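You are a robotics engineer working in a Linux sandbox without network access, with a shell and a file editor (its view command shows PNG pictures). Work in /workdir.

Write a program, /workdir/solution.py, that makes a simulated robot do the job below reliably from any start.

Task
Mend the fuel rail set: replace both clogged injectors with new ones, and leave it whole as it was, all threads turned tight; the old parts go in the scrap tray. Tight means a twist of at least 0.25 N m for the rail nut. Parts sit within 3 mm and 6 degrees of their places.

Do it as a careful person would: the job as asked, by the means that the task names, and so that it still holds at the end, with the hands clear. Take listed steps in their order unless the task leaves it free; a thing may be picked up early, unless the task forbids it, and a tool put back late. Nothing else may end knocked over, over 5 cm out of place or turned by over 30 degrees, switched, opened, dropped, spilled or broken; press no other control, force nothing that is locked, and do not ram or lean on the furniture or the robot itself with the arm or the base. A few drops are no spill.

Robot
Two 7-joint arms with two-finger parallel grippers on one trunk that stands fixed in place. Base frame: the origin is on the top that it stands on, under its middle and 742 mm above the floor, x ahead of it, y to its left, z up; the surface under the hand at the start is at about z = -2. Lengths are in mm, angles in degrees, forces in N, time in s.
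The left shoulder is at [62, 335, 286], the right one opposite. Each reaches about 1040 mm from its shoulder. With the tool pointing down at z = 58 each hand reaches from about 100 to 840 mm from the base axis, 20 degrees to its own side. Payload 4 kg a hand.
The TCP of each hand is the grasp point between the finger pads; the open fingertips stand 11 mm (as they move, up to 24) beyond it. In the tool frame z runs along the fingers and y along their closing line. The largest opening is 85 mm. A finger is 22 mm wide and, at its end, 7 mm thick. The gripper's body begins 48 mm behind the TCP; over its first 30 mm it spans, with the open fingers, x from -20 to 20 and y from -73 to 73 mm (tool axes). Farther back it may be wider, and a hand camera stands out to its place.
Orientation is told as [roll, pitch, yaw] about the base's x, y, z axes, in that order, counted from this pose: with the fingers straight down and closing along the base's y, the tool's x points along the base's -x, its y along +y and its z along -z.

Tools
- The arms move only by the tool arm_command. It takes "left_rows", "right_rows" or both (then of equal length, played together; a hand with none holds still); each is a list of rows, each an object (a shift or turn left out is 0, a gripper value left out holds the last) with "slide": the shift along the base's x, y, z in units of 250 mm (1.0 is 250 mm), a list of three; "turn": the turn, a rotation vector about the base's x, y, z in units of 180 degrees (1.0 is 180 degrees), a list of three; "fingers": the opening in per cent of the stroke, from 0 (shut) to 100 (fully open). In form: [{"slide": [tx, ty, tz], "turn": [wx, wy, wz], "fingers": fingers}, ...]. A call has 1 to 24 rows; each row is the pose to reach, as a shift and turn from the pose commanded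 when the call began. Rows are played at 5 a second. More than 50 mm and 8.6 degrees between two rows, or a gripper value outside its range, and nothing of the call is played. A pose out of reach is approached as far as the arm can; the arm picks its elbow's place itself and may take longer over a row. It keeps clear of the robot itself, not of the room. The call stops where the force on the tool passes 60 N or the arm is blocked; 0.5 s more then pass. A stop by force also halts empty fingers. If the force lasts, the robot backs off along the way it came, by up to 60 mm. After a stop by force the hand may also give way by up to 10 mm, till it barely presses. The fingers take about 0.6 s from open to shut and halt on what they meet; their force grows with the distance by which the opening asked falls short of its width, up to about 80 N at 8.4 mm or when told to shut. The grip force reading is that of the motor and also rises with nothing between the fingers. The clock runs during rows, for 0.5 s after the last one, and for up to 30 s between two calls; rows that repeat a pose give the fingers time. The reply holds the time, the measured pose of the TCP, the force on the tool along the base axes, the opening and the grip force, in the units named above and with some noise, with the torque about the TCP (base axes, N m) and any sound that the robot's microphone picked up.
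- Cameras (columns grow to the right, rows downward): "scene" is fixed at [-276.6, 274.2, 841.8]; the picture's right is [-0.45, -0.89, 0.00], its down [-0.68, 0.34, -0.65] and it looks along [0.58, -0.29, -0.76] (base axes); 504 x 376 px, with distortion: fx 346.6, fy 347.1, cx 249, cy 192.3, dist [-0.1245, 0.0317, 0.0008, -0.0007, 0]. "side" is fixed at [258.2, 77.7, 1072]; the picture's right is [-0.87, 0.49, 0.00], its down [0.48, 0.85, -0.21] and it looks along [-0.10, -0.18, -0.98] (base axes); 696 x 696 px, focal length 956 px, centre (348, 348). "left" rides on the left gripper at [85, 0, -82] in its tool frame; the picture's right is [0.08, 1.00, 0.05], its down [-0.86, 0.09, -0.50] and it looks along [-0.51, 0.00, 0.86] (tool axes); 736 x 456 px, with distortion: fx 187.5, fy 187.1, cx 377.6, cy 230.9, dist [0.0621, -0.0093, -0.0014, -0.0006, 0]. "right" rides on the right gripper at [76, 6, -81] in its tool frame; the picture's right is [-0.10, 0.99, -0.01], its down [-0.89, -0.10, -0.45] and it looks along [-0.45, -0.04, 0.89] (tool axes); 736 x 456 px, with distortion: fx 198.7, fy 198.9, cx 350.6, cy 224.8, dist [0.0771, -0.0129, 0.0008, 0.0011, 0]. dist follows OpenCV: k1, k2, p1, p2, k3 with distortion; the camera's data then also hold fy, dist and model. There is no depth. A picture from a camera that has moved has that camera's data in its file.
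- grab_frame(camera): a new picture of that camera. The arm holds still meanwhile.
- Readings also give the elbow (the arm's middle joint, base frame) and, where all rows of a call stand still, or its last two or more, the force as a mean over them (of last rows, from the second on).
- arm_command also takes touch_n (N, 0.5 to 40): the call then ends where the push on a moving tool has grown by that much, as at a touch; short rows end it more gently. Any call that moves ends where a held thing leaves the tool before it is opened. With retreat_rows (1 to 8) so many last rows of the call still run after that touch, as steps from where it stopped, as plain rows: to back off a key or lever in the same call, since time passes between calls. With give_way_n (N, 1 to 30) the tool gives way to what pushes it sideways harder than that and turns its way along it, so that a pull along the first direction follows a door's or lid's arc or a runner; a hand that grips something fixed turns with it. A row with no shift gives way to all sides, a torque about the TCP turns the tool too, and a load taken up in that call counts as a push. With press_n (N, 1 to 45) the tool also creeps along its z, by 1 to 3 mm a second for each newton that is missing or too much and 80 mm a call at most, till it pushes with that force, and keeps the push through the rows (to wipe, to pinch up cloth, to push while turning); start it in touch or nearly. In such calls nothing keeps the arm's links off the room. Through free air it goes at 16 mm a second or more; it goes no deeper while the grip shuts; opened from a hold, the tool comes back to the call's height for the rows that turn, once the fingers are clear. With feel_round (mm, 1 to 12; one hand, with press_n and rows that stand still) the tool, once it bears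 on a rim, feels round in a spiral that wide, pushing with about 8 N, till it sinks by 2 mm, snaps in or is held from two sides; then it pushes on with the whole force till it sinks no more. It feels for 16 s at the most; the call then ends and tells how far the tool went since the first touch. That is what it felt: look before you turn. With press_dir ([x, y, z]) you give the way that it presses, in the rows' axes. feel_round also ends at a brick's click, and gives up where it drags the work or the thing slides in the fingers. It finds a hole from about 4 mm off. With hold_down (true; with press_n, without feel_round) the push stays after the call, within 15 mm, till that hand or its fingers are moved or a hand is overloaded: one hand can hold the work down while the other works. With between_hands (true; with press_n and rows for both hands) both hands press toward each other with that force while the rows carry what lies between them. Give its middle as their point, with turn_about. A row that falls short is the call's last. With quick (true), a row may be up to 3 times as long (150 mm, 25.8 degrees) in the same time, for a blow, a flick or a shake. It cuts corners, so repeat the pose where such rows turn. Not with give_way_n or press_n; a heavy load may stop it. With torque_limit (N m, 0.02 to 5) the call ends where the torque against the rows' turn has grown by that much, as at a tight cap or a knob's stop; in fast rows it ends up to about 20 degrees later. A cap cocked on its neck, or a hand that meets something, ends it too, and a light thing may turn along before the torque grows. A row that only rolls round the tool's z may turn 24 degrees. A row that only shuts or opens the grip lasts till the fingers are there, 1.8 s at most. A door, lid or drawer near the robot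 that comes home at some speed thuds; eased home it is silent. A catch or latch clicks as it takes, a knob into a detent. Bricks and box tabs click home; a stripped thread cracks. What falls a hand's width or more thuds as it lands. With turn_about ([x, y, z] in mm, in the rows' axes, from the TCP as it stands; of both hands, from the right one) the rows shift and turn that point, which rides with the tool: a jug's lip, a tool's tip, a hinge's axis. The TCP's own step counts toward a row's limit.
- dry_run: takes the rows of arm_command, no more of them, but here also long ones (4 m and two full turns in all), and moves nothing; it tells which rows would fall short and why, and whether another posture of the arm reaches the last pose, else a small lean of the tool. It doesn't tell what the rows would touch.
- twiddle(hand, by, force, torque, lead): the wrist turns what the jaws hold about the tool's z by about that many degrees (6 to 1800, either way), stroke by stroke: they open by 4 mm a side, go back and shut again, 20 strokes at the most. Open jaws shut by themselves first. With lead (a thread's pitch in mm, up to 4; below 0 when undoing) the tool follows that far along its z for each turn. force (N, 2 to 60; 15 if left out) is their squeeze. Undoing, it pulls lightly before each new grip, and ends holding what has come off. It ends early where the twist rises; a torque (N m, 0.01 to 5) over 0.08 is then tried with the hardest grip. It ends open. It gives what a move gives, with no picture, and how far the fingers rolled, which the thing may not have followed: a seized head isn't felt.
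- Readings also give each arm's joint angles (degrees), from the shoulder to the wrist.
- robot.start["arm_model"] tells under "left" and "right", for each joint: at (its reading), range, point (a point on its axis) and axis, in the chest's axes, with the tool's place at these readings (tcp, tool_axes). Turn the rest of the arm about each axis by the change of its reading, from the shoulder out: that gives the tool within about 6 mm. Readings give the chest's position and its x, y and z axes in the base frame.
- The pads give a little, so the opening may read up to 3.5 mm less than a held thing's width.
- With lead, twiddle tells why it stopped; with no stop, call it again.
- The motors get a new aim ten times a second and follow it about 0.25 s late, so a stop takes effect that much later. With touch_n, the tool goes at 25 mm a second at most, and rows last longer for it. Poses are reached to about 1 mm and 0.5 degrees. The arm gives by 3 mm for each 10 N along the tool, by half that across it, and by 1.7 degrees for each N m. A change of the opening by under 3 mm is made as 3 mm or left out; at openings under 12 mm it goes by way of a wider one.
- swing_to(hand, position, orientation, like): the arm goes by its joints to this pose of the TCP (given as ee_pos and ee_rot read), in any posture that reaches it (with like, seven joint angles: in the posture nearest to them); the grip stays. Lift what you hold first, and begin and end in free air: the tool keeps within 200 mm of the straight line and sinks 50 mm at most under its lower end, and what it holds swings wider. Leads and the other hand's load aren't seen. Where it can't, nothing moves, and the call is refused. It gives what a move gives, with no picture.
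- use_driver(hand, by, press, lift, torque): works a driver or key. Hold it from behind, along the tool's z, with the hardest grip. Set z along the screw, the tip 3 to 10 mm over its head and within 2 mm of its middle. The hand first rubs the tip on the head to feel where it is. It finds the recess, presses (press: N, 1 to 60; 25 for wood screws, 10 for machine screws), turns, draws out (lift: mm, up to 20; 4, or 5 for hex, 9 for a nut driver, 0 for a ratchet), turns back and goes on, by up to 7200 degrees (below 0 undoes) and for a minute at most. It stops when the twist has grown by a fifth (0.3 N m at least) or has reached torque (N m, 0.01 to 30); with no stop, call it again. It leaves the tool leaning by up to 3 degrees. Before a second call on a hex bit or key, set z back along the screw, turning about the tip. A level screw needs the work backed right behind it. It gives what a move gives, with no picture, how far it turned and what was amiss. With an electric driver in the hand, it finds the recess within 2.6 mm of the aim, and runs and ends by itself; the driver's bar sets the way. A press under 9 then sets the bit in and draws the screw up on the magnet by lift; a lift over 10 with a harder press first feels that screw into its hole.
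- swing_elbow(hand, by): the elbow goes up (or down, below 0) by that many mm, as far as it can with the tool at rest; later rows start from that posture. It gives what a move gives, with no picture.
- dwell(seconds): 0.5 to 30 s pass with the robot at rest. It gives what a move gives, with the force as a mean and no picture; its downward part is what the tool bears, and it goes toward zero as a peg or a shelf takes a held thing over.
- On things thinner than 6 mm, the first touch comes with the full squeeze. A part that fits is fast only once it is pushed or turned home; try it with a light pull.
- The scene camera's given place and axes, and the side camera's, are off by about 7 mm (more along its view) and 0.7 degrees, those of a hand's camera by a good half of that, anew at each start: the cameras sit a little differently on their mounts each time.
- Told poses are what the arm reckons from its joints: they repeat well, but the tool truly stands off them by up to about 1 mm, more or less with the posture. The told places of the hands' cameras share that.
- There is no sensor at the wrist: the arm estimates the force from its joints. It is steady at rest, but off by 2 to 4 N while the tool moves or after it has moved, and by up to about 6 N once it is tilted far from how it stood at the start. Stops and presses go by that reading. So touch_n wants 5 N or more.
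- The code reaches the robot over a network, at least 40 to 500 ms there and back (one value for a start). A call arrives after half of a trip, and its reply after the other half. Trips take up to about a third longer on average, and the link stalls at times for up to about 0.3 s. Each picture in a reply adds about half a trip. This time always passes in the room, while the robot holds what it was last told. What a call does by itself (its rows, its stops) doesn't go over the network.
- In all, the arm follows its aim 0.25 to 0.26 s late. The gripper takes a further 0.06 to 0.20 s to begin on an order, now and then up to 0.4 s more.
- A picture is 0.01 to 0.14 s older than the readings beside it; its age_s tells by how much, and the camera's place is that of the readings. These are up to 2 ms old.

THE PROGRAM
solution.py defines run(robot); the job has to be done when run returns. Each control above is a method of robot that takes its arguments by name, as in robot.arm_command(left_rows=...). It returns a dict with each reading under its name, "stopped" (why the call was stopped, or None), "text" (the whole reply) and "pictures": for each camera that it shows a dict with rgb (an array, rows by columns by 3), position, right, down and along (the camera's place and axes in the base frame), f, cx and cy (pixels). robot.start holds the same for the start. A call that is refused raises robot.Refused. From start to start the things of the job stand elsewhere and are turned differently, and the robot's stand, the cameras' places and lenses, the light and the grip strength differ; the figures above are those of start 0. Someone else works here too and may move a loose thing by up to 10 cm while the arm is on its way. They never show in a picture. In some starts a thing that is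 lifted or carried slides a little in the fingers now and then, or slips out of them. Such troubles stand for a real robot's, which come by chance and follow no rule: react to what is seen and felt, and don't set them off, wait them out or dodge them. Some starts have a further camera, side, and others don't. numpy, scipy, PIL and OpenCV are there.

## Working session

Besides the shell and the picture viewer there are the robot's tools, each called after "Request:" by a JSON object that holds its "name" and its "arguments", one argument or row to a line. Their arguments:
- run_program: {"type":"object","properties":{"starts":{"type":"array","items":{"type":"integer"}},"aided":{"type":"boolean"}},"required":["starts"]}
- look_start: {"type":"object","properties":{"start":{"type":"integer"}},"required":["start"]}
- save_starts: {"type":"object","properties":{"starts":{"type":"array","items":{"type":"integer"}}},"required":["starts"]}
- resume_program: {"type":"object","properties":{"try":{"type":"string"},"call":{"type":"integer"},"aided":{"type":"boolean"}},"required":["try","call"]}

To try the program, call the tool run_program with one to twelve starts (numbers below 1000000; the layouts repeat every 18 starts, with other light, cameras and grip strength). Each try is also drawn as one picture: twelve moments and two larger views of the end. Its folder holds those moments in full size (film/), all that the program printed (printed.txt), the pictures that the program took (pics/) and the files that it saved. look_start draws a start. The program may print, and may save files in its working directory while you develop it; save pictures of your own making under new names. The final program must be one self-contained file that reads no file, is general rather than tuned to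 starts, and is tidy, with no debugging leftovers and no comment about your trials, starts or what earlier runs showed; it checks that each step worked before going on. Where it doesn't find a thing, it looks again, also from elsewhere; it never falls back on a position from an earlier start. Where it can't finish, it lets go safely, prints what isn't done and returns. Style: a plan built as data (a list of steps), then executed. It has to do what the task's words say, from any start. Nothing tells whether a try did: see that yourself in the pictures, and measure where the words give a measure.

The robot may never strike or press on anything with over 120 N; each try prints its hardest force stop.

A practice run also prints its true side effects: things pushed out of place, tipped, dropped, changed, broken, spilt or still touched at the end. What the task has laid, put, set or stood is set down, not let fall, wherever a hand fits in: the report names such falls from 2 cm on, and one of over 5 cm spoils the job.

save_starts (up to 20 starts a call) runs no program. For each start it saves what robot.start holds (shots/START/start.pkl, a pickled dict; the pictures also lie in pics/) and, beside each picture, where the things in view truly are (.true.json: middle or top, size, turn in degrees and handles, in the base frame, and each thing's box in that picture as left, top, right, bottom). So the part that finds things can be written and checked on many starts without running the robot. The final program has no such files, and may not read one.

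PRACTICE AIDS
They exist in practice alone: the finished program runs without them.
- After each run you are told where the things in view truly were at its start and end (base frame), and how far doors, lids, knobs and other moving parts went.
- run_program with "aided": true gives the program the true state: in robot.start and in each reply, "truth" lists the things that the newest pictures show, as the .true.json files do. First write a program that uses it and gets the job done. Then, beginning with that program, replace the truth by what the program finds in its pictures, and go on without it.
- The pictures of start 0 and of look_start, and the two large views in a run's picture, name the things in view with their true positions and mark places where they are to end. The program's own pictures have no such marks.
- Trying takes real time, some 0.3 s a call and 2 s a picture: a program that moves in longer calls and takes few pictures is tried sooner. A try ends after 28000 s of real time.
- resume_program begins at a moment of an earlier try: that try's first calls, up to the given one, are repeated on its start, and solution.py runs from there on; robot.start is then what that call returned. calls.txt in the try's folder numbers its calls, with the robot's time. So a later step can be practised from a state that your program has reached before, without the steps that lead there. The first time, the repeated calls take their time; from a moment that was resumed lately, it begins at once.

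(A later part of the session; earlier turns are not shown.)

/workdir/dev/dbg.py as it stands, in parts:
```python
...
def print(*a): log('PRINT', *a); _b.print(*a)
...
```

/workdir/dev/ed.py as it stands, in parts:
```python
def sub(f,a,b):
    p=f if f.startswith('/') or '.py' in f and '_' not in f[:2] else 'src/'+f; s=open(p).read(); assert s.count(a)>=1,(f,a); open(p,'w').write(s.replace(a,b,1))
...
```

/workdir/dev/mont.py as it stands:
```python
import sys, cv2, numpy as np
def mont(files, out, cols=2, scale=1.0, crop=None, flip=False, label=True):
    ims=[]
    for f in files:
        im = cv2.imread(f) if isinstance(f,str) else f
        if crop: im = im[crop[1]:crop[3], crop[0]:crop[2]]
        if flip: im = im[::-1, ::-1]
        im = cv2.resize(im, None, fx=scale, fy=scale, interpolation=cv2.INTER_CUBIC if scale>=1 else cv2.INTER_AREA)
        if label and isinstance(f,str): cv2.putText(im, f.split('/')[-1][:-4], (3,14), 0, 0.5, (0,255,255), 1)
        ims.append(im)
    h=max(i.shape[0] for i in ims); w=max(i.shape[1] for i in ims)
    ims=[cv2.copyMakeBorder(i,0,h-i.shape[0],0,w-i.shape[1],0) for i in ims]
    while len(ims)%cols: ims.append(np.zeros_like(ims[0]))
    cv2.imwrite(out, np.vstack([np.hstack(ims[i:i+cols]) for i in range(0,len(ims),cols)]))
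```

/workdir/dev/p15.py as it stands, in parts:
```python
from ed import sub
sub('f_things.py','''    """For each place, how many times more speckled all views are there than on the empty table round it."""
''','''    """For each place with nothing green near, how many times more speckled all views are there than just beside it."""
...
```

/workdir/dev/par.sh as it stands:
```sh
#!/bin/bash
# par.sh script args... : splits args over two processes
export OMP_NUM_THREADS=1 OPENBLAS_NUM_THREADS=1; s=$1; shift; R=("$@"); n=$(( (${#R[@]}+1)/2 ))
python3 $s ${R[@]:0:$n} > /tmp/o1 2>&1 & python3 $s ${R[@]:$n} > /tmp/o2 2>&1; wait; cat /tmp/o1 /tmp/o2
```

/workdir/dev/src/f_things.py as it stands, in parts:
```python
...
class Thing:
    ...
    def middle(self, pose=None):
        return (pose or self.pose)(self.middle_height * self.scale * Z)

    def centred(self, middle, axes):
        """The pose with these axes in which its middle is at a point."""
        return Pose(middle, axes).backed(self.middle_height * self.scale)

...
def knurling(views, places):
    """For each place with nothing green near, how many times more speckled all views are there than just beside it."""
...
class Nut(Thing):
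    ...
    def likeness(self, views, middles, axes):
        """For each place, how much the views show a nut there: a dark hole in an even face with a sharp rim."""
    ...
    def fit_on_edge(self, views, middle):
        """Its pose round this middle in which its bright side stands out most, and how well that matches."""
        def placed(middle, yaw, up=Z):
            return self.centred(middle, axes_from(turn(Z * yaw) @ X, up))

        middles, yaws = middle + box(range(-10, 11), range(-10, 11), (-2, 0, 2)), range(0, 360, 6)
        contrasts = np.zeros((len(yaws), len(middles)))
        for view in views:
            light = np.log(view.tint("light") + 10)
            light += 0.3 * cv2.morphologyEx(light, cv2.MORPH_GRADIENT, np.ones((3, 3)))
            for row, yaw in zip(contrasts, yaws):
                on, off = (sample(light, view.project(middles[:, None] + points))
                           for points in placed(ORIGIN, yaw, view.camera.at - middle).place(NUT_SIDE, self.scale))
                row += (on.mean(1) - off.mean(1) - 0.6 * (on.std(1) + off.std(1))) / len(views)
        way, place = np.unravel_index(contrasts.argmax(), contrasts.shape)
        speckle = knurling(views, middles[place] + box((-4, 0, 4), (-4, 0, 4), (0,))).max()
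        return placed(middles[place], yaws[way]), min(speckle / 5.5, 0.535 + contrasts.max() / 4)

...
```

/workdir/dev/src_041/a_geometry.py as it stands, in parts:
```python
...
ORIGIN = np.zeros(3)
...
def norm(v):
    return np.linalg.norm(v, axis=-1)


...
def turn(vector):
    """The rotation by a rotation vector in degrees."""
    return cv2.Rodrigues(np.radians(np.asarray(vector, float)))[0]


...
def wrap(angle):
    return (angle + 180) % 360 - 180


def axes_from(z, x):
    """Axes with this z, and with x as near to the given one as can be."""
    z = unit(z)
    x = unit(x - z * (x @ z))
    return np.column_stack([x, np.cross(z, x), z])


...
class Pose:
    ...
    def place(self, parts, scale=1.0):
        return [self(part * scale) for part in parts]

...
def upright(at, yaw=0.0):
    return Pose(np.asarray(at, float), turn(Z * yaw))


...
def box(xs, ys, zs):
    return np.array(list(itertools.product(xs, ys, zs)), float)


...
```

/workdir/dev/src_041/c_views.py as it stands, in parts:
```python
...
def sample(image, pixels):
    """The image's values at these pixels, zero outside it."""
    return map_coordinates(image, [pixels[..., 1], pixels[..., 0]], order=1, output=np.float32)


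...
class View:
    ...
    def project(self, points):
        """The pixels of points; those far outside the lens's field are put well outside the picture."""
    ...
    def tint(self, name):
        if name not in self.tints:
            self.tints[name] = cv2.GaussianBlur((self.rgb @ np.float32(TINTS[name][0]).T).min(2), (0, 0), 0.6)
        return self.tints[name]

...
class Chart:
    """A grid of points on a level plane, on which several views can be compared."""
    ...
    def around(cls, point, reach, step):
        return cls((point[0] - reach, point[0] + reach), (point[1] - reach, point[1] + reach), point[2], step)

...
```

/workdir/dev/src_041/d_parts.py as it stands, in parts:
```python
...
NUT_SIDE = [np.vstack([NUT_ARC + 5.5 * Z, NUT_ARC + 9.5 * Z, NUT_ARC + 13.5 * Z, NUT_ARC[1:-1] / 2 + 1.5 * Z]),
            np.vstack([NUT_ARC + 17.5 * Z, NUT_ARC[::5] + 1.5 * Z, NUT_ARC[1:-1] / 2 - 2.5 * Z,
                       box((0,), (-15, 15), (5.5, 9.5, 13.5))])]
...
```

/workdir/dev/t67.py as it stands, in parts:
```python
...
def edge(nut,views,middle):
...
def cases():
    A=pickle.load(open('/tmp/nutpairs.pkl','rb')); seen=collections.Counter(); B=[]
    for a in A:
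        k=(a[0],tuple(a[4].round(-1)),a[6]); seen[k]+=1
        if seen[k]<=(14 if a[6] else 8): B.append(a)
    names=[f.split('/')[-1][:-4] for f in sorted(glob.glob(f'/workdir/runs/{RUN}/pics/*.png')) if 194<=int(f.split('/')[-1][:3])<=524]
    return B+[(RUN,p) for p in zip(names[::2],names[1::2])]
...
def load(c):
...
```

View /workdir/v/a.jpg

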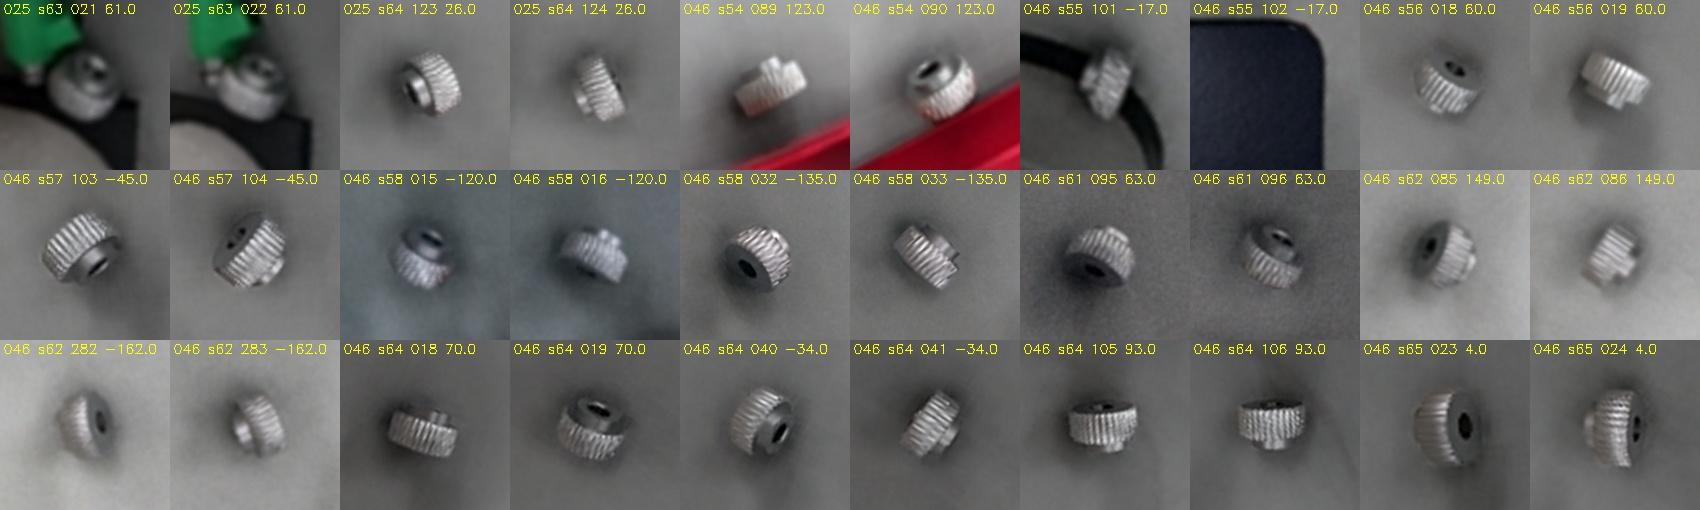

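```bash
cd /workdir/dev && cat > t73.py <<'E'
from lib import *
import sys
D=pickle.load(open('/tmp/edge.pkl','rb')); keys=list(dict.fromkeys(d['k'] for d in D))
AX=dict(zip(keys,[151,-64,213,-107,-30,45,150,135,153,59,-72,160,56,3,-86]))
def stats(nut,views,middle,feat):
    def placed(middle, yaw, up=Z): return nut.centred(middle, axes_from(turn(Z * yaw) @ X, up))
    middles, yaws = middle + box(range(-10, 11), range(-10, 11), (-2, 0, 2)), range(0, 360, 6)
    S=np.zeros((len(views),4,len(yaws),len(middles)))
    for i,view in enumerate(views):
        light=feat(view)
        for j,yaw in enumerate(yaws):
            on, off = (sample(light, view.project(middles[:, None] + points)) for points in placed(ORIGIN, yaw, view.camera.at - middle).place(NUT_SIDE, nut.scale))
            S[i,:,j]=on.mean(1),off.mean(1),on.std(1),off.std(1)
    return S,middles,yaws
def F(g):
    def f(view):
        l=np.log(view.tint("light") + 10); return l+g*cv2.morphologyEx(l, cv2.MORPH_GRADIENT, np.ones((3, 3)))
    return f
rules={'.6':lambda S:S[:,0]-S[:,1]-.6*(S[:,2]+S[:,3]),'.3':lambda S:S[:,0]-S[:,1]-.3*(S[:,2]+S[:,3]),'.6/.1':lambda S:S[:,0]-S[:,1]-.6*S[:,2]-.1*S[:,3],'r.1':lambda S:(S[:,0]-S[:,1])/(S[:,2]+S[:,3]+.1),'r.3':lambda S:(S[:,0]-S[:,1])/(S[:,2]+S[:,3]+.3)}
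if __name__=='__main__':
  for g in map(float,sys.argv[1:]):
    print('g',g,*rules)
    for d in D:
        if 'start55' in d['r']: continue
        nut=Nut(upright(d['tc']),d['scale']); m=np.array([*(d['tc'][:2]+(2,-2)),d['table']+12])
        S,middles,yaws=stats(nut,d['vs'],m,F(g)); o=[]
        for f in rules.values():
            C=f(S).mean(0); w,p=np.unravel_index(C.argmax(),C.shape); o.append('%4.1f %4d %5.2f'%(norm((middles[p]-d['tc'])[:2]),wrap(yaws[w]-AX[d['k']]),C.max()))
        print(d['r'][-2:],'%3d'%d['n'],' | '.join(o))
E
./par.sh t73.py 0.3 0.8
```

```text
g 0.3 .6 .3 .6/.1 r.1 r.3
63  21  1.4   -7  0.50 |  1.4   -7  0.69 |  1.4   -7  0.71 |  1.4   -7  1.23 |  1.4   -7  0.96
64 123  2.2   -8  0.25 |  2.8   -2  0.37 |  2.8   -2  0.37 |  2.2   -2  0.97 |  2.2   -8  0.69
64 125  2.2   -2  0.19 |  1.4   -2  0.33 |  2.2   -2  0.35 |  2.2   -2  0.84 |  2.2   -2  0.60
64 129  2.8   -2  0.18 |  2.8   -2  0.29 |  2.8   -2  0.27 |  2.8   -2  0.86 |  2.8   -2  0.60
64 131  1.4   -8  0.20 |  1.4   -8  0.33 |  2.2   -8  0.34 |  1.4   -8  0.84 |  1.4   -8  0.62
64 135  2.0  -14  0.14 |  2.0  -14  0.23 |  2.0  -14  0.20 |  2.8   -2  0.80 |  2.0  -14  0.53
64 137  1.0   -2  0.12 |  3.2  -20  0.25 |  3.2  -20  0.24 |  1.0   -2  0.75 |  1.0   -2  0.52
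54  89  3.6    3  0.15 |  2.2    3  0.33 |  3.6    3  0.31 |  3.6    3  0.76 |  3.6    3  0.59
56  18  0.0    0  0.14 |  0.0    0  0.25 |  3.2    0  0.21 |  4.0   12  0.77 |  0.0    0  0.53
57 103  1.4    3  0.21 |  1.4    3  0.32 |  1.4    3  0.29 |  1.4    3  0.96 |  1.4    3  0.66
58  15  3.0   -6  0.11 |  2.0   -6  0.26 |  3.2   -6  0.22 |  3.0   -6  0.70 |  3.0   -6  0.52
58  32  0.0   -3  0.26 |  0.0   -3  0.38 |  0.0   -3  0.36 |  0.0   -3  0.98 |  0.0   -3  0.71
61  95  0.0   -3  0.14 |  0.0   -3  0.28 |  0.0   -3  0.27 |  0.0   -3  0.75 |  0.0   -3  0.55
62  85  2.2    1  0.05 |  2.2    1  0.14 |  2.2    1  0.14 |  2.2    1  0.58 |  2.2    1  0.39
62  87  5.0   37 -0.02 |  2.2    1  0.10 |  3.6 -173  0.10 |  2.2    1  0.43 |  2.2    1  0.32
62  89  1.4    1  0.03 |  1.4    1  0.13 |  2.2    1  0.12 |  2.2    1  0.54 |  2.2    1  0.37
62  93 10.3 -173 -0.01 |  6.4 -173  0.11 |  6.4 -173  0.12 |  6.4 -173  0.46 |  6.4 -173  0.33
62  95  3.6 -149 -0.03 |  3.2 -155  0.08 |  4.5  157  0.07 |  3.2 -155  0.39 |  3.2 -155  0.28
62  99  3.6  157  0.01 |  3.6  157  0.12 |  3.6  157  0.11 |  3.6  157  0.51 |  3.6  157  0.35
62 282  3.6   -6 -0.04 |  3.6    0  0.07 |  3.6    0  0.06 |  3.6   -6  0.39 |  3.6    0  0.27
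62 284  2.2   -6 -0.02 |  3.2   -6  0.09 |  3.2   -6  0.09 |  3.2   -6  0.43 |  3.2   -6  0.31
62 286  3.0    0 -0.08 |  5.0  150  0.01 |  5.0  -30  0.01 |  5.7  -30  0.26 |  5.7  -30  0.18
62 290  2.2    6 -0.01 |  2.2    6  0.14 |  2.2    6  0.16 |  5.4   30  0.43 |  1.4    6  0.33
62 292  6.4  -30  0.00 |  1.0    0  0.14 |  2.0    0  0.13 |  1.0    0  0.48 |  1.0    0  0.35
62 296  6.3  174 -0.01 |  2.0   -6  0.11 |  2.0   -6  0.13 |  3.0   -6  0.46 |  3.0   -6  0.32
64  18  0.0    2  0.16 |  0.0    2  0.32 |  0.0    2  0.32 |  0.0    2  0.84 |  0.0    2  0.58
64  40  0.0   -2  0.30 |  0.0   -2  0.44 |  0.0   -2  0.43 |  1.0    4  1.13 |  0.0   -2  0.78
64 105  0.0    3  0.37 |  0.0    3  0.52 |  0.0    3  0.50 |  1.0    3  1.18 |  1.0    3  0.86
65  23  2.2   -4  0.07 |  5.1   20  0.20 |  5.1   20  0.17 |  1.4   -4  0.61 |  5.1   20  0.44
g 0.8 .6 .3 .6/.1 r.1 r.3
63  21  1.4   -7  0.47 |  1.4   -7  0.64 |  1.4   -7  0.66 |  1.4   -7  1.26 |  1.4   -7  0.95
64 123  2.2   -8  0.33 |  2.2   -8  0.45 |  2.8   -2  0.42 |  2.2   -8  1.16 |  2.2   -8  0.82
64 125  2.2   -2  0.25 |  2.2   -2  0.37 |  2.2   -2  0.37 |  1.4   -8  1.10 |  1.4   -8  0.73
64 129  2.2   -2  0.24 |  2.8   -2  0.35 |  2.8   -2  0.33 |  2.2   -2  0.99 |  2.2   -2  0.68
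64 131  1.4   -8  0.29 |  1.4   -8  0.40 |  1.4   -8  0.36 |  0.0   -2  1.09 |  1.4   -8  0.76
64 135  2.8   -2  0.18 |  2.8   -2  0.28 |  2.8   -2  0.24 |  2.8   -2  0.89 |  2.8   -2  0.60
64 137  1.0   -2  0.17 |  1.0   -2  0.29 |  1.0   -2  0.27 |  1.0 -164  0.84 |  1.0   -2  0.59
54  89  2.8    3  0.20 |  2.2    3  0.40 |  2.2    3  0.36 |  2.8    3  0.83 |  2.2    3  0.65
56  18  0.0    0  0.19 |  0.0    0  0.30 |  0.0    0  0.26 |  4.0   12  0.87 |  0.0    0  0.61
57 103  1.4    3  0.30 |  1.4    3  0.41 |  1.4    3  0.38 |  1.4    3  1.13 |  1.4    3  0.79
58  15  2.0   -6  0.17 |  2.0   -6  0.32 |  2.0   -6  0.27 |  2.0   -6  0.78 |  2.0   -6  0.59
58  32  0.0   -3  0.37 |  0.0   -3  0.49 |  0.0   -3  0.45 |  0.0   -3  1.18 |  0.0   -3  0.86
61  95  1.4  -15  0.17 |  1.4  -15  0.30 |  1.0 -177  0.28 |  1.4  -15  0.84 |  1.4  -15  0.60
62  85  2.2    1  0.09 |  2.2    1  0.19 |  2.2    1  0.17 |  2.2    1  0.69 |  2.2    1  0.46
62  87  3.2   19  0.03 |  3.2   19  0.14 |  3.6 -173  0.13 |  3.2   19  0.53 |  3.2   19  0.37
62  89  1.4   13  0.06 |  3.2  163  0.17 |  3.2  163  0.15 |  2.2    1  0.61 |  3.2  163  0.42
62  93  6.4 -173  0.04 |  6.4 -173  0.15 |  6.4 -173  0.13 |  6.4 -173  0.55 |  6.4 -173  0.38
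62  95  4.5  151  0.02 |  3.2  163  0.12 |  3.2  163  0.11 |  4.5  151  0.51 |  4.5  151  0.35
62  99  3.2  157  0.07 |  2.2  163  0.17 |  3.6  157  0.15 |  3.2  157  0.65 |  3.2  157  0.43
62 282  7.0   30  0.00 |  3.2   -6  0.11 |  4.5    0  0.09 |  3.2  -12  0.48 |  3.2   -6  0.33
62 284  3.2   -6  0.01 |  3.2   -6  0.13 |  3.2   -6  0.11 |  3.2   -6  0.50 |  3.2   -6  0.35
62 286  5.0  -18 -0.02 |  4.2  -24  0.07 |  4.2  -24  0.06 |  4.2  -24  0.40 |  4.2  -24  0.27
62 290  1.4   -6  0.05 |  3.0   12  0.17 |  3.0   12  0.17 |  1.4    0  0.56 |  1.4    0  0.40
62 292  1.4    0  0.05 |  1.0    0  0.19 |  1.4    0  0.16 |  1.0    0  0.57 |  1.0    0  0.42
62 296  3.0   -6  0.06 |  3.0   -6  0.16 |  2.0   -6  0.16 |  3.0   -6  0.60 |  3.0   -6  0.41
64  18  0.0    2  0.22 |  0.0    2  0.36 |  0.0    2  0.32 |  2.0 -172  0.90 |  0.0    2  0.65
64  40  0.0   -2  0.35 |  0.0   -2  0.47 |  1.0    4  0.43 |  0.0   -2  1.24 |  0.0   -2  0.87
64 105  1.0    3  0.45 |  1.0    3  0.58 |  1.0    3  0.56 |  1.0   -3  1.47 |  1.0   -3  1.02
65  23  5.1   20  0.16 |  5.1   20  0.28 |  5.4   14  0.22 |  5.1   20  0.79 |  5.1   20  0.57
```

```bash
cd /workdir/dev && cat > t74.py <<'E'
from t73 import *
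for d in D[int(sys.argv[1])::2]:
    if 'start55' in d['r']: continue
    nut=Nut(upright(d['tc']),d['scale']); m=np.array([*(d['tc'][:2]+(2,-2)),d['table']+12])
    S,middles,yaws=stats(nut,d['vs'],m,F(.3)); o=[]
    L=np.array([nut.likeness(d['vs'],middles,axes_from(turn(Z*y)@X,Z)) for y in yaws])
    for w_ in (0,.1,.2,.4,.8):
        C=rules['r.1'](S).mean(0)+w_*L/2; w,p=np.unravel_index(C.argmax(),C.shape); o.append('%4.1f %4d %5.2f'%(norm((middles[p]-d['tc'])[:2]),wrap(yaws[w]-AX[d['k']]),C.max()))
    print(d['r'][-2:],'%3d'%d['n'],' | '.join(o),'sp %.1f'%knurling(d['vs'],d['tc']+box((-4,0,4),(-4,0,4),(0,))).max())
E
./par.sh t74.py 0 1 | sort
```

```text
54  89  3.6    3  0.76 |  3.6    3  0.78 |  3.6    3  0.81 |  2.2    3  0.87 |  2.2    3  1.00 sp 4.9
56  18  4.0   12  0.77 |  4.0   12  0.80 |  4.0   12  0.82 |  4.0   12  0.87 |  0.0    0  0.97 sp 5.4
57 103  1.4    3  0.96 |  1.4    3  0.96 |  1.4    3  0.96 |  2.0   -3  1.01 |  2.0   -3  1.14 sp 6.6
58  15  3.0   -6  0.70 |  3.0   -6  0.71 |  3.0   -6  0.72 |  3.0   -6  0.75 |  3.0   -6  0.80 sp 4.7
58  32  0.0   -3  0.98 |  0.0   -3  1.01 |  0.0   -3  1.04 |  0.0   -3  1.10 |  0.0   -3  1.22 sp 6.2
61  95  0.0   -3  0.75 |  0.0   -3  0.80 |  0.0   -3  0.85 |  0.0   -3  0.94 |  0.0   -3  1.13 sp 3.5
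62  85  2.2    1  0.58 |  2.2    1  0.61 |  2.2    1  0.64 |  2.2    1  0.69 |  2.8   -5  0.82 sp 3.6
62  87  2.2    1  0.43 |  2.2    1  0.45 |  1.0    1  0.48 |  1.0    1  0.55 |  1.0   -5  0.71 sp 4.1
62  89  2.2    1  0.54 |  1.4    1  0.56 |  1.4    1  0.60 |  0.0    1  0.67 |  0.0    1  0.83 sp 4.3
62  93  6.4 -173  0.46 |  6.4 -173  0.46 |  6.4 -173  0.46 |  6.4 -173  0.46 |  0.0    7  0.47 sp 4.5
62  95  3.2 -155  0.39 |  3.2 -155  0.39 |  3.2 -155  0.39 |  3.2  163  0.41 |  3.2  163  0.44 sp 4.5
62  99  3.6  157  0.51 |  3.6  157  0.51 |  3.6  157  0.51 |  3.6  157  0.51 |  1.0    1  0.54 sp 4.0
62 282  3.6   -6  0.39 |  3.6   -6  0.39 |  3.6   -6  0.39 |  1.4    0  0.42 |  1.4    0  0.54 sp 3.2
62 284  3.2   -6  0.43 |  3.2   -6  0.43 |  1.4    0  0.45 |  1.4    0  0.52 |  1.4    0  0.66 sp 3.7
62 286  5.7  -30  0.26 |  1.0    6  0.27 |  1.0    6  0.29 |  0.0    0  0.35 |  0.0    0  0.50 sp 3.2
62 290  5.4   30  0.43 |  1.4    6  0.46 |  1.4    0  0.49 |  1.0    0  0.59 |  1.0    0  0.82 sp 3.5
62 292  1.0    0  0.48 |  1.0    0  0.48 |  0.0    0  0.50 |  0.0    6  0.55 |  0.0    6  0.68 sp 3.6
62 296  3.0   -6  0.46 |  2.0   -6  0.48 |  2.0   -6  0.50 |  2.0   -6  0.56 |  2.0   -6  0.67 sp 4.8
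63  21  1.4   -7  1.23 |  1.4   -7  1.23 |  1.4   -7  1.23 |  1.4   -7  1.23 |  1.4   -7  1.24 sp 0.1
64  18  0.0    2  0.84 |  0.0    2  0.85 |  0.0    2  0.86 |  0.0    2  0.90 |  0.0    2  1.03 sp 8.2
64  40  1.0    4  1.13 |  1.0    4  1.14 |  0.0   -2  1.17 |  0.0   -2  1.24 |  0.0   -2  1.38 sp 8.1
64 105  1.0    3  1.18 |  1.0    3  1.18 |  1.0    3  1.19 |  1.0    3  1.20 |  1.0    3  1.24 sp 6.7
64 123  2.2   -2  0.97 |  2.2   -2  0.99 |  2.2   -2  1.01 |  2.2   -2  1.05 |  2.2   -2  1.14 sp 7.0
64 125  2.2   -2  0.84 |  2.2   -2  0.88 |  2.2   -2  0.92 |  2.2   -2  1.00 |  1.4   -2  1.15 sp 5.7
64 129  2.8   -2  0.86 |  2.8   -2  0.88 |  2.8   -2  0.89 |  2.8   -2  0.92 |  2.8   -2  0.98 sp 5.9
64 131  1.4   -8  0.84 |  1.4   -8  0.87 |  1.4   -8  0.91 |  2.2   -8  0.97 |  1.0   -2  1.14 sp 6.1
64 135  2.8   -2  0.80 |  2.8   -2  0.82 |  2.8   -2  0.84 |  2.8   -2  0.89 |  2.8   -2  0.97 sp 5.5
64 137  1.0   -2  0.75 |  1.0   -2  0.77 |  2.2   -2  0.81 |  2.2   -2  0.89 |  2.2   -2  1.06 sp 6.1
65  23  1.4   -4  0.61 |  1.4   -4  0.67 |  1.4   -4  0.73 |  1.4   -4  0.85 |  2.0    2  1.10 sp 5.8
```

```bash
cd /workdir/dev && cp -r src src_046 && cat > p16.py <<'E'
from ed import sub
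sub('f_things.py','''        """Its pose round this middle in which its bright side stands out most, and how well that matches."""''','''        """Its pose round this middle in which its bright side and its hole stand out most, and how well it matches."""''')
sub('f_things.py','''        contrasts = np.zeros((len(yaws), len(middles)))
''','''        contrasts = np.array([self.likeness(views, middles, placed(ORIGIN, yaw).axes) for yaw in yaws]) / len(views)
''')
sub('f_things.py','''row += (on.mean(1) - off.mean(1) - 0.6 * (on.std(1) + off.std(1))) / len(views)''','''row += (on.mean(1) - off.mean(1)) / (on.std(1) + off.std(1) + 0.1) / len(views)''')
sub('f_things.py','''0.535 + contrasts.max() / 4)''','''0.45 + contrasts.max() / 4)''')
E
python3 p16.py; cat > t75.py <<'E'
from t67 import *
import lib
for c in cases()[int(sys.argv[1])::2]:
    b,nut,vs,place,far,tc,ttilt,inview,name=load(c)
    if far: continue
    spots = Chart.around((*place[:2], b.table + 12), 126, 4).points.reshape(-1, 3); R=knurling(vs,spots)
    if R.max()<2.2: continue
    k=lib.knurling; lib.knurling=lambda *a: np.array([99.])
    P,m=nut.fit_on_edge(vs,spots[R.argmax()]); lib.knurling=k; p=nut.middle(P); sp=knurling(vs,p+box((-4,0,4),(-4,0,4),(0,))).max()
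    print('TRUE' if norm(p-tc)<12 and 60<ttilt<120 else 'flat' if norm(p-tc)<20 else 'false','sp %.1f C %.2f'%(sp,(m-.45)*4),name,p.round(),flush=True)
E
time ./par.sh t75.py 0 1 | sort -k1,1 -k3,3n > /tmp/o75; grep -c . /tmp/o75; awk '$1=="TRUE" && ($3<4.2||$5<.7)' /tmp/o75; awk '$1!="TRUE" && $3>2.6' /tmp/o75
```

```text
126
TRUE sp 0.0 C 0.26 46_55 101 [ 57. -33.   1.]
TRUE sp 0.0 C 0.57 144 245_right [ 317. -146.   11.]
TRUE sp 2.1 C 0.48 28_99 74 [311. 256.   5.]
TRUE sp 2.8 C 1.22 144 359_right [ 317. -148.   13.]
TRUE sp 3.0 C 0.59 46_62 282 [589. 374.   8.]
TRUE sp 3.2 C 0.57 46_62 286 [589. 375.   6.]
TRUE sp 3.2 C 0.72 46_62 284 [588. 375.   6.]
TRUE sp 3.3 C 0.50 46_62 318 [586. 375.   8.]
TRUE sp 3.3 C 1.24 46_61 95 [ 452. -282.    6.]
TRUE sp 3.6 C 0.47 46_62 316 [587. 374.   8.]
TRUE sp 3.7 C 0.88 46_62 290 [588. 375.   6.]
TRUE sp 3.8 C 0.53 46_62 324 [589. 375.   6.]
TRUE sp 3.9 C 0.46 46_62 125 [599. 319.   8.]
TRUE sp 3.9 C 0.64 46_62 298 [588. 375.   8.]
TRUE sp 3.9 C 0.73 46_62 292 [587. 375.   6.]
TRUE sp 3.9 C 0.79 46_62 87 [592. 322.   4.]
TRUE sp 3.9 C 1.11 144 366_right [ 315. -147.   11.]
TRUE sp 4.0 C 0.85 46_62 101 [593. 322.   6.]
TRUE sp 4.1 C 0.86 46_62 320 [589. 375.   6.]
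TRUE sp 4.1 C 0.90 46_62 85 [591. 324.   8.]
TRUE sp 4.1 C 0.90 46_62 89 [592. 323.   6.]
TRUE sp 4.2 C 0.52 46_62 93 [593. 322.   8.]
TRUE sp 4.5 C 0.57 46_62 99 [592. 322.   8.]
TRUE sp 4.5 C 0.61 46_62 123 [592. 323.   8.]
TRUE sp 4.6 C 0.52 46_62 105 [592. 322.   8.]
TRUE sp 4.9 C 0.46 46_62 95 [596. 321.   6.]
flat sp 2.7 C 0.44 46_62 275 [239. -37.   4.]
flat sp 2.8 C 0.33 46_64 21 [344. 297.  13.]
flat sp 2.8 C 0.63 46_56 112 [148. 149.   7.]
flat sp 3.0 C 0.40 46_62 273 [240. -36.   4.]
flat sp 3.0 C 0.48 25_60 24 [355. -61.   6.]
flat sp 3.1 C 0.38 46_64 37 [ 422. -494.   10.]
flat sp 3.1 C 0.41 25_57 20 [ 449. -148.    7.]
flat sp 3.2 C 0.44 25_66 17 [304. 359.   4.]
flat sp 3.3 C 0.41 46_64 108 [351. 281.  10.]
flat sp 3.4 C 0.65 24_59 26 [106. 253.   6.]
flat sp 3.5 C 0.49 46_54 83 [ 463. -265.   10.]
flat sp 3.5 C 0.71 25_60 46 [347. -63.   4.]
flat sp 3.5 C 0.71 46_63 26 [ 216. -214.    7.]
flat sp 3.6 C 0.72 46_59 29 [233.  46.   6.]
flat sp 3.9 C 0.41 24_59 15 [455. 374.   6.]
flat sp 4.0 C 0.53 46_64 43 [ 163. -104.   10.]
flat sp 4.0 C 0.57 46_54 92 [ 452. -195.    8.]
flat sp 4.3 C 0.47 24_56 15 [413. 268.   7.]
flat sp 4.4 C 0.22 46_62 242 [587. 323.   8.]
flat sp 4.5 C 0.52 46_62 82 [276. 203.   6.]
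flat sp 4.8 C 0.49 46_63 131 [ 318. -297.    6.]
flat sp 5.0 C 0.44 24_62 80 [408. 331.   4.]
flat sp 5.1 C 0.52 46_58 116 [ 445. -295.   11.]
flat sp 5.1 C 0.66 46_63 15 [185. 238.   7.]
flat sp 5.5 C 0.54 25_66 106 [359. 216.   7.]
flat sp 5.6 C 0.39 25_54 15 [333. 156.  10.]
flat sp 5.8 C 0.41 24_61 15 [286. 224.  10.]
flat sp 6.3 C 0.42 46_63 137 [ 311. -287.    4.]
flat sp 6.4 C 0.53 25_61 15 [338. 221.   9.]
flat sp 7.0 C 0.58 46_63 106 [120. 125.   6.]
flat sp 7.2 C 0.74 46_64 32 [ 485. -356.   10.]
flat sp 7.7 C 0.62 46_59 31 [232.  41.   6.]
flat sp 7.8 C 0.64 46_63 112 [108. 236.   6.]
flat sp 8.0 C 0.36 25_64 15 [362. 104.  11.]
flat sp 8.3 C 0.43 46_64 122 [149. -73.  12.]
flat sp 8.5 C 0.39 46_62 279 [239. -26.   4.]
flat sp 8.5 C 0.62 24_58 15 [297. -59.   4.]
flat sp 9.2 C 0.61 25_59 133 [444. 187.  10.]
flat sp 10.0 C 0.35 46_61 15 [275. 260.   5.]
flat sp 10.8 C 0.50 46_59 26 [177.  67.   8.]
flat sp 11.5 C 0.42 23_44 81 [191.  27.   8.]
flat sp 11.5 C 0.43 46_57 100 [ 585. -176.    8.]
flat sp 11.7 C 0.59 24_63 15 [201. 190.   2.]
real	2m34.658s
user	3m1.467s
sys	0m2.800s
```

```bash
cd /workdir/dev && python3 -c "
from ed import sub
sub('f_things.py','0.45 + contrasts.max() / 4)','0.5 + contrasts.max() / 8)')" && time ./par.sh t35.py 0 1 > /tmp/o35; cut -d' ' -f1 /tmp/o35 | sort | uniq -c; grep -v "^ok\|^none\|^lure" /tmp/o35 | sort -k2,2 -k3,3n | sed 's/  */ /g' | cut -c1-130
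```

```text
     36 MISS
     11 WEAK
     22 lure
     60 none
    216 ok
MISS 23_44 67 far m0.25 [115. 380. 4.] err [-76.4 354.2 3.2] t90/180 lone 0.0 0.0
MISS 25_57 111 far m0.24 [251. 192. 27.] err [ 0.1 -54.7 -123.4] t180/0 lone 0.0 0.0
WEAK 25_60 24 m0.55 [355. -61. 6.] err [10.1 -3.2 3.3] t90/35 lone 2.7 0.0
WEAK 25_60 26 m0.31 [348. -63. 4.] err [ 3.5 -5.3 1.3] t90/35 lone 1.2 0.1
WEAK 25_60 46 m0.59 [347. -63. 4.] err [ 2.3 -5.4 1.3] t90/35 lone 2.2 2.5
MISS 25_60 50 far m0.42 [277. -64. 26.] err [-68.4 -5.8 23.2] t180/35 lone 0.0 0.0
MISS 25_60 52 m0.34 [276. -64. 28.] err [-68.8 -5.5 24.9] t180/35 lone 0.0 0.0
MISS 25_60 54 m0.47 [277. -64. 27.] err [-67.6 -5.8 23.6] t180/35 lone 0.0 0.0
MISS 25_60 78 m0.44 [277. -62. 29.] err [-68.1 -4.3 25.6] t0/35 lone 0.0 0.0
MISS 25_60 80 m0.49 [277. -63. 26.] err [-67.9 -4.9 22.9] t180/35 lone 0.0 0.0
MISS 25_63 13 far m0.22 [235. 112. 111.] err [ 107.7 -188.1 107. ] t180/90 lone 0.0 0.0
MISS 25_63 15 far m0.29 [234. 112. 148.] err [ 107.4 -188.1 144.4] t0/90 lone 0.0 0.0
MISS 25_63 17 far m0.35 [247. 260. 107.] err [120.1 -40.3 103.4] t0/90 lone 0.0 0.0
MISS 25_63 21 m0.22 [139. 308. -1.] err [12.1 7.8 -5.5] t180/90 lone 0.0 0.0
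MISS 25_63 45 far m0.28 [112. 383. 3.] err [-14.9 83.2 -0.8] t90/90 lone 0.0 0.0
MISS 25_63 47 far m0.17 [234. 111. 120.] err [ 106.9 -189.5 116.2] t180/90 lone 0.0 0.0
MISS 25_63 49 far m0.40 [314. 215. 5.] err [187.1 -85. 1.2] t90/90 lone 0.8 0.0
MISS 25_63 75 far m0.24 [212. 244. -2.] err [ 84.8 -56.2 -5.9] t0/90 lone 0.0 0.0
MISS 25_63 77 far m0.29 [234. 112. 112.] err [ 107.4 -188. 107.7] t180/90 lone 0.0 0.1
MISS 25_63 79 far m0.40 [306. 216. 3.] err [179. -84. -0.8] t90/90 lone 0.6 0.0
MISS 25_63 93 far m0.24 [140. 306. 2.] err [12.9 6.1 -1.9] t180/90 lone 0.0 0.0
MISS 25_63 95 far m0.21 [198. -8. 5.] err [ 71. -308.1 1.2] t90/90 lone 0.0 0.1
MISS 25_63 97 far m0.29 [249. 249. 97.] err [121.8 -50.7 93. ] t0/90 lone 0.0 0.1
MISS 25_63 119 far m0.32 [227. 62. -4.] err [ 100.2 -237.9 -8. ] t0/90 lone 0.0 0.0
WEAK 28_99 72 m0.66 [312. 253. 7.] err [ 3.5 -1.1 3.3] t90/90 lone 4.8 3.5
WEAK 28_99 74 m0.38 [311. 256. 5.] err [2.6 1.9 1.3] t90/90 lone 0.0 0.0
MISS 28_99 112 far m0.26 [234. 112. 149.] err [ -74.5 -141.9 144.7] t180/90 lone 0.0 0.0
MISS 46_55 85 far m0.30 [ 286. -192. -1.] err [ 237.8 -159.4 -2.7] t90/90 lone 0.8 0.0
MISS 46_55 99 far m0.29 [121. 324. -1.] err [ 73. 357.1 -2.7] t90/90 lone 1.1 0.0
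MISS 46_55 101 m0.06 [-34. -36. 105.] err [-82.3 -2.9 102.6] t0/90 lone 0.0 0.0
MISS 46_55 107 far m0.41 [214. -39. 19.] err [166.1 -6.4 16.5] t180/90 lone 0.0 0.0
MISS 46_55 121 far m0.19 [217. 105. 150.] err [169.4 137.8 147.9] t0/90 lone 0.0 0.0
MISS 46_55 129 far m0.39 [ 255. -190. -1.] err [ 207. -157.5 -2.7] t90/90 lone 0.0 0.0
MISS 46_55 139 far m0.15 [216. 93. 138.] err [167.9 125.9 136.4] t0/90 lone 0.0 0.0
MISS 46_55 147 far m0.42 [214. -39. 19.] err [166. -6.5 17.4] t180/90 lone 0.0 0.0
MISS 46_55 161 far m0.57 [257. 84. 1.] err [208.8 117.4 -0.7] t90/90 lone 3.3 0.0
MISS 46_55 173 far m0.55 [264. 23. 1.] err [215.5 55.6 -0.7] t90/90 lone 3.1 0.0
MISS 46_55 189 far m0.21 [218. 87. 138.] err [169.9 120.4 135.7] t180/90 lone 0.0 0.0
MISS 46_55 191 m0.18 [ 162. -160. 1.] err [ 114. -127.1 -0.7] t90/90 lone 0.8 0.0
MISS 46_55 201 far m0.30 [212. -42. 27.] err [163.6 -9.3 25.2] t180/90 lone 0.0 0.0
MISS 46_55 213 far m0.22 [132. 309. -1.] err [ 84.4 341.9 -2.7] t90/90 lone 0.8 0.0
WEAK 46_58 15 m0.61 [ 378. -112. 6.] err [-0.1 -2.5 -4.2] t90/90 lone 3.4 3.7
WEAK 46_61 15 m0.97 [274. 256. -4.] err [-0.8 -0.4 -4.9] t0/0 lone 6.6 12.6
WEAK 46_62 125 m0.56 [599. 319. 8.] err [ 6.2 -3. 1.7] t90/90 lone 3.2 4.8
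WEAK 46_62 242 m0.81 [594. 316. 5.] err [0.5 0.4 4.2] t0/0 lone 6.0 2.8
WEAK 46_62 273 m0.54 [240. -36. 4.] err [ 4.6 -9.1 2.7] t90/180 lone 1.8 4.9
WEAK 46_62 282 m0.54 [589. 374. 8.] err [-0. -0.7 1.7] t90/90 lone 3.0 3.2
real	5m16.553s
user	9m58.306s
sys	0m18.864s
```

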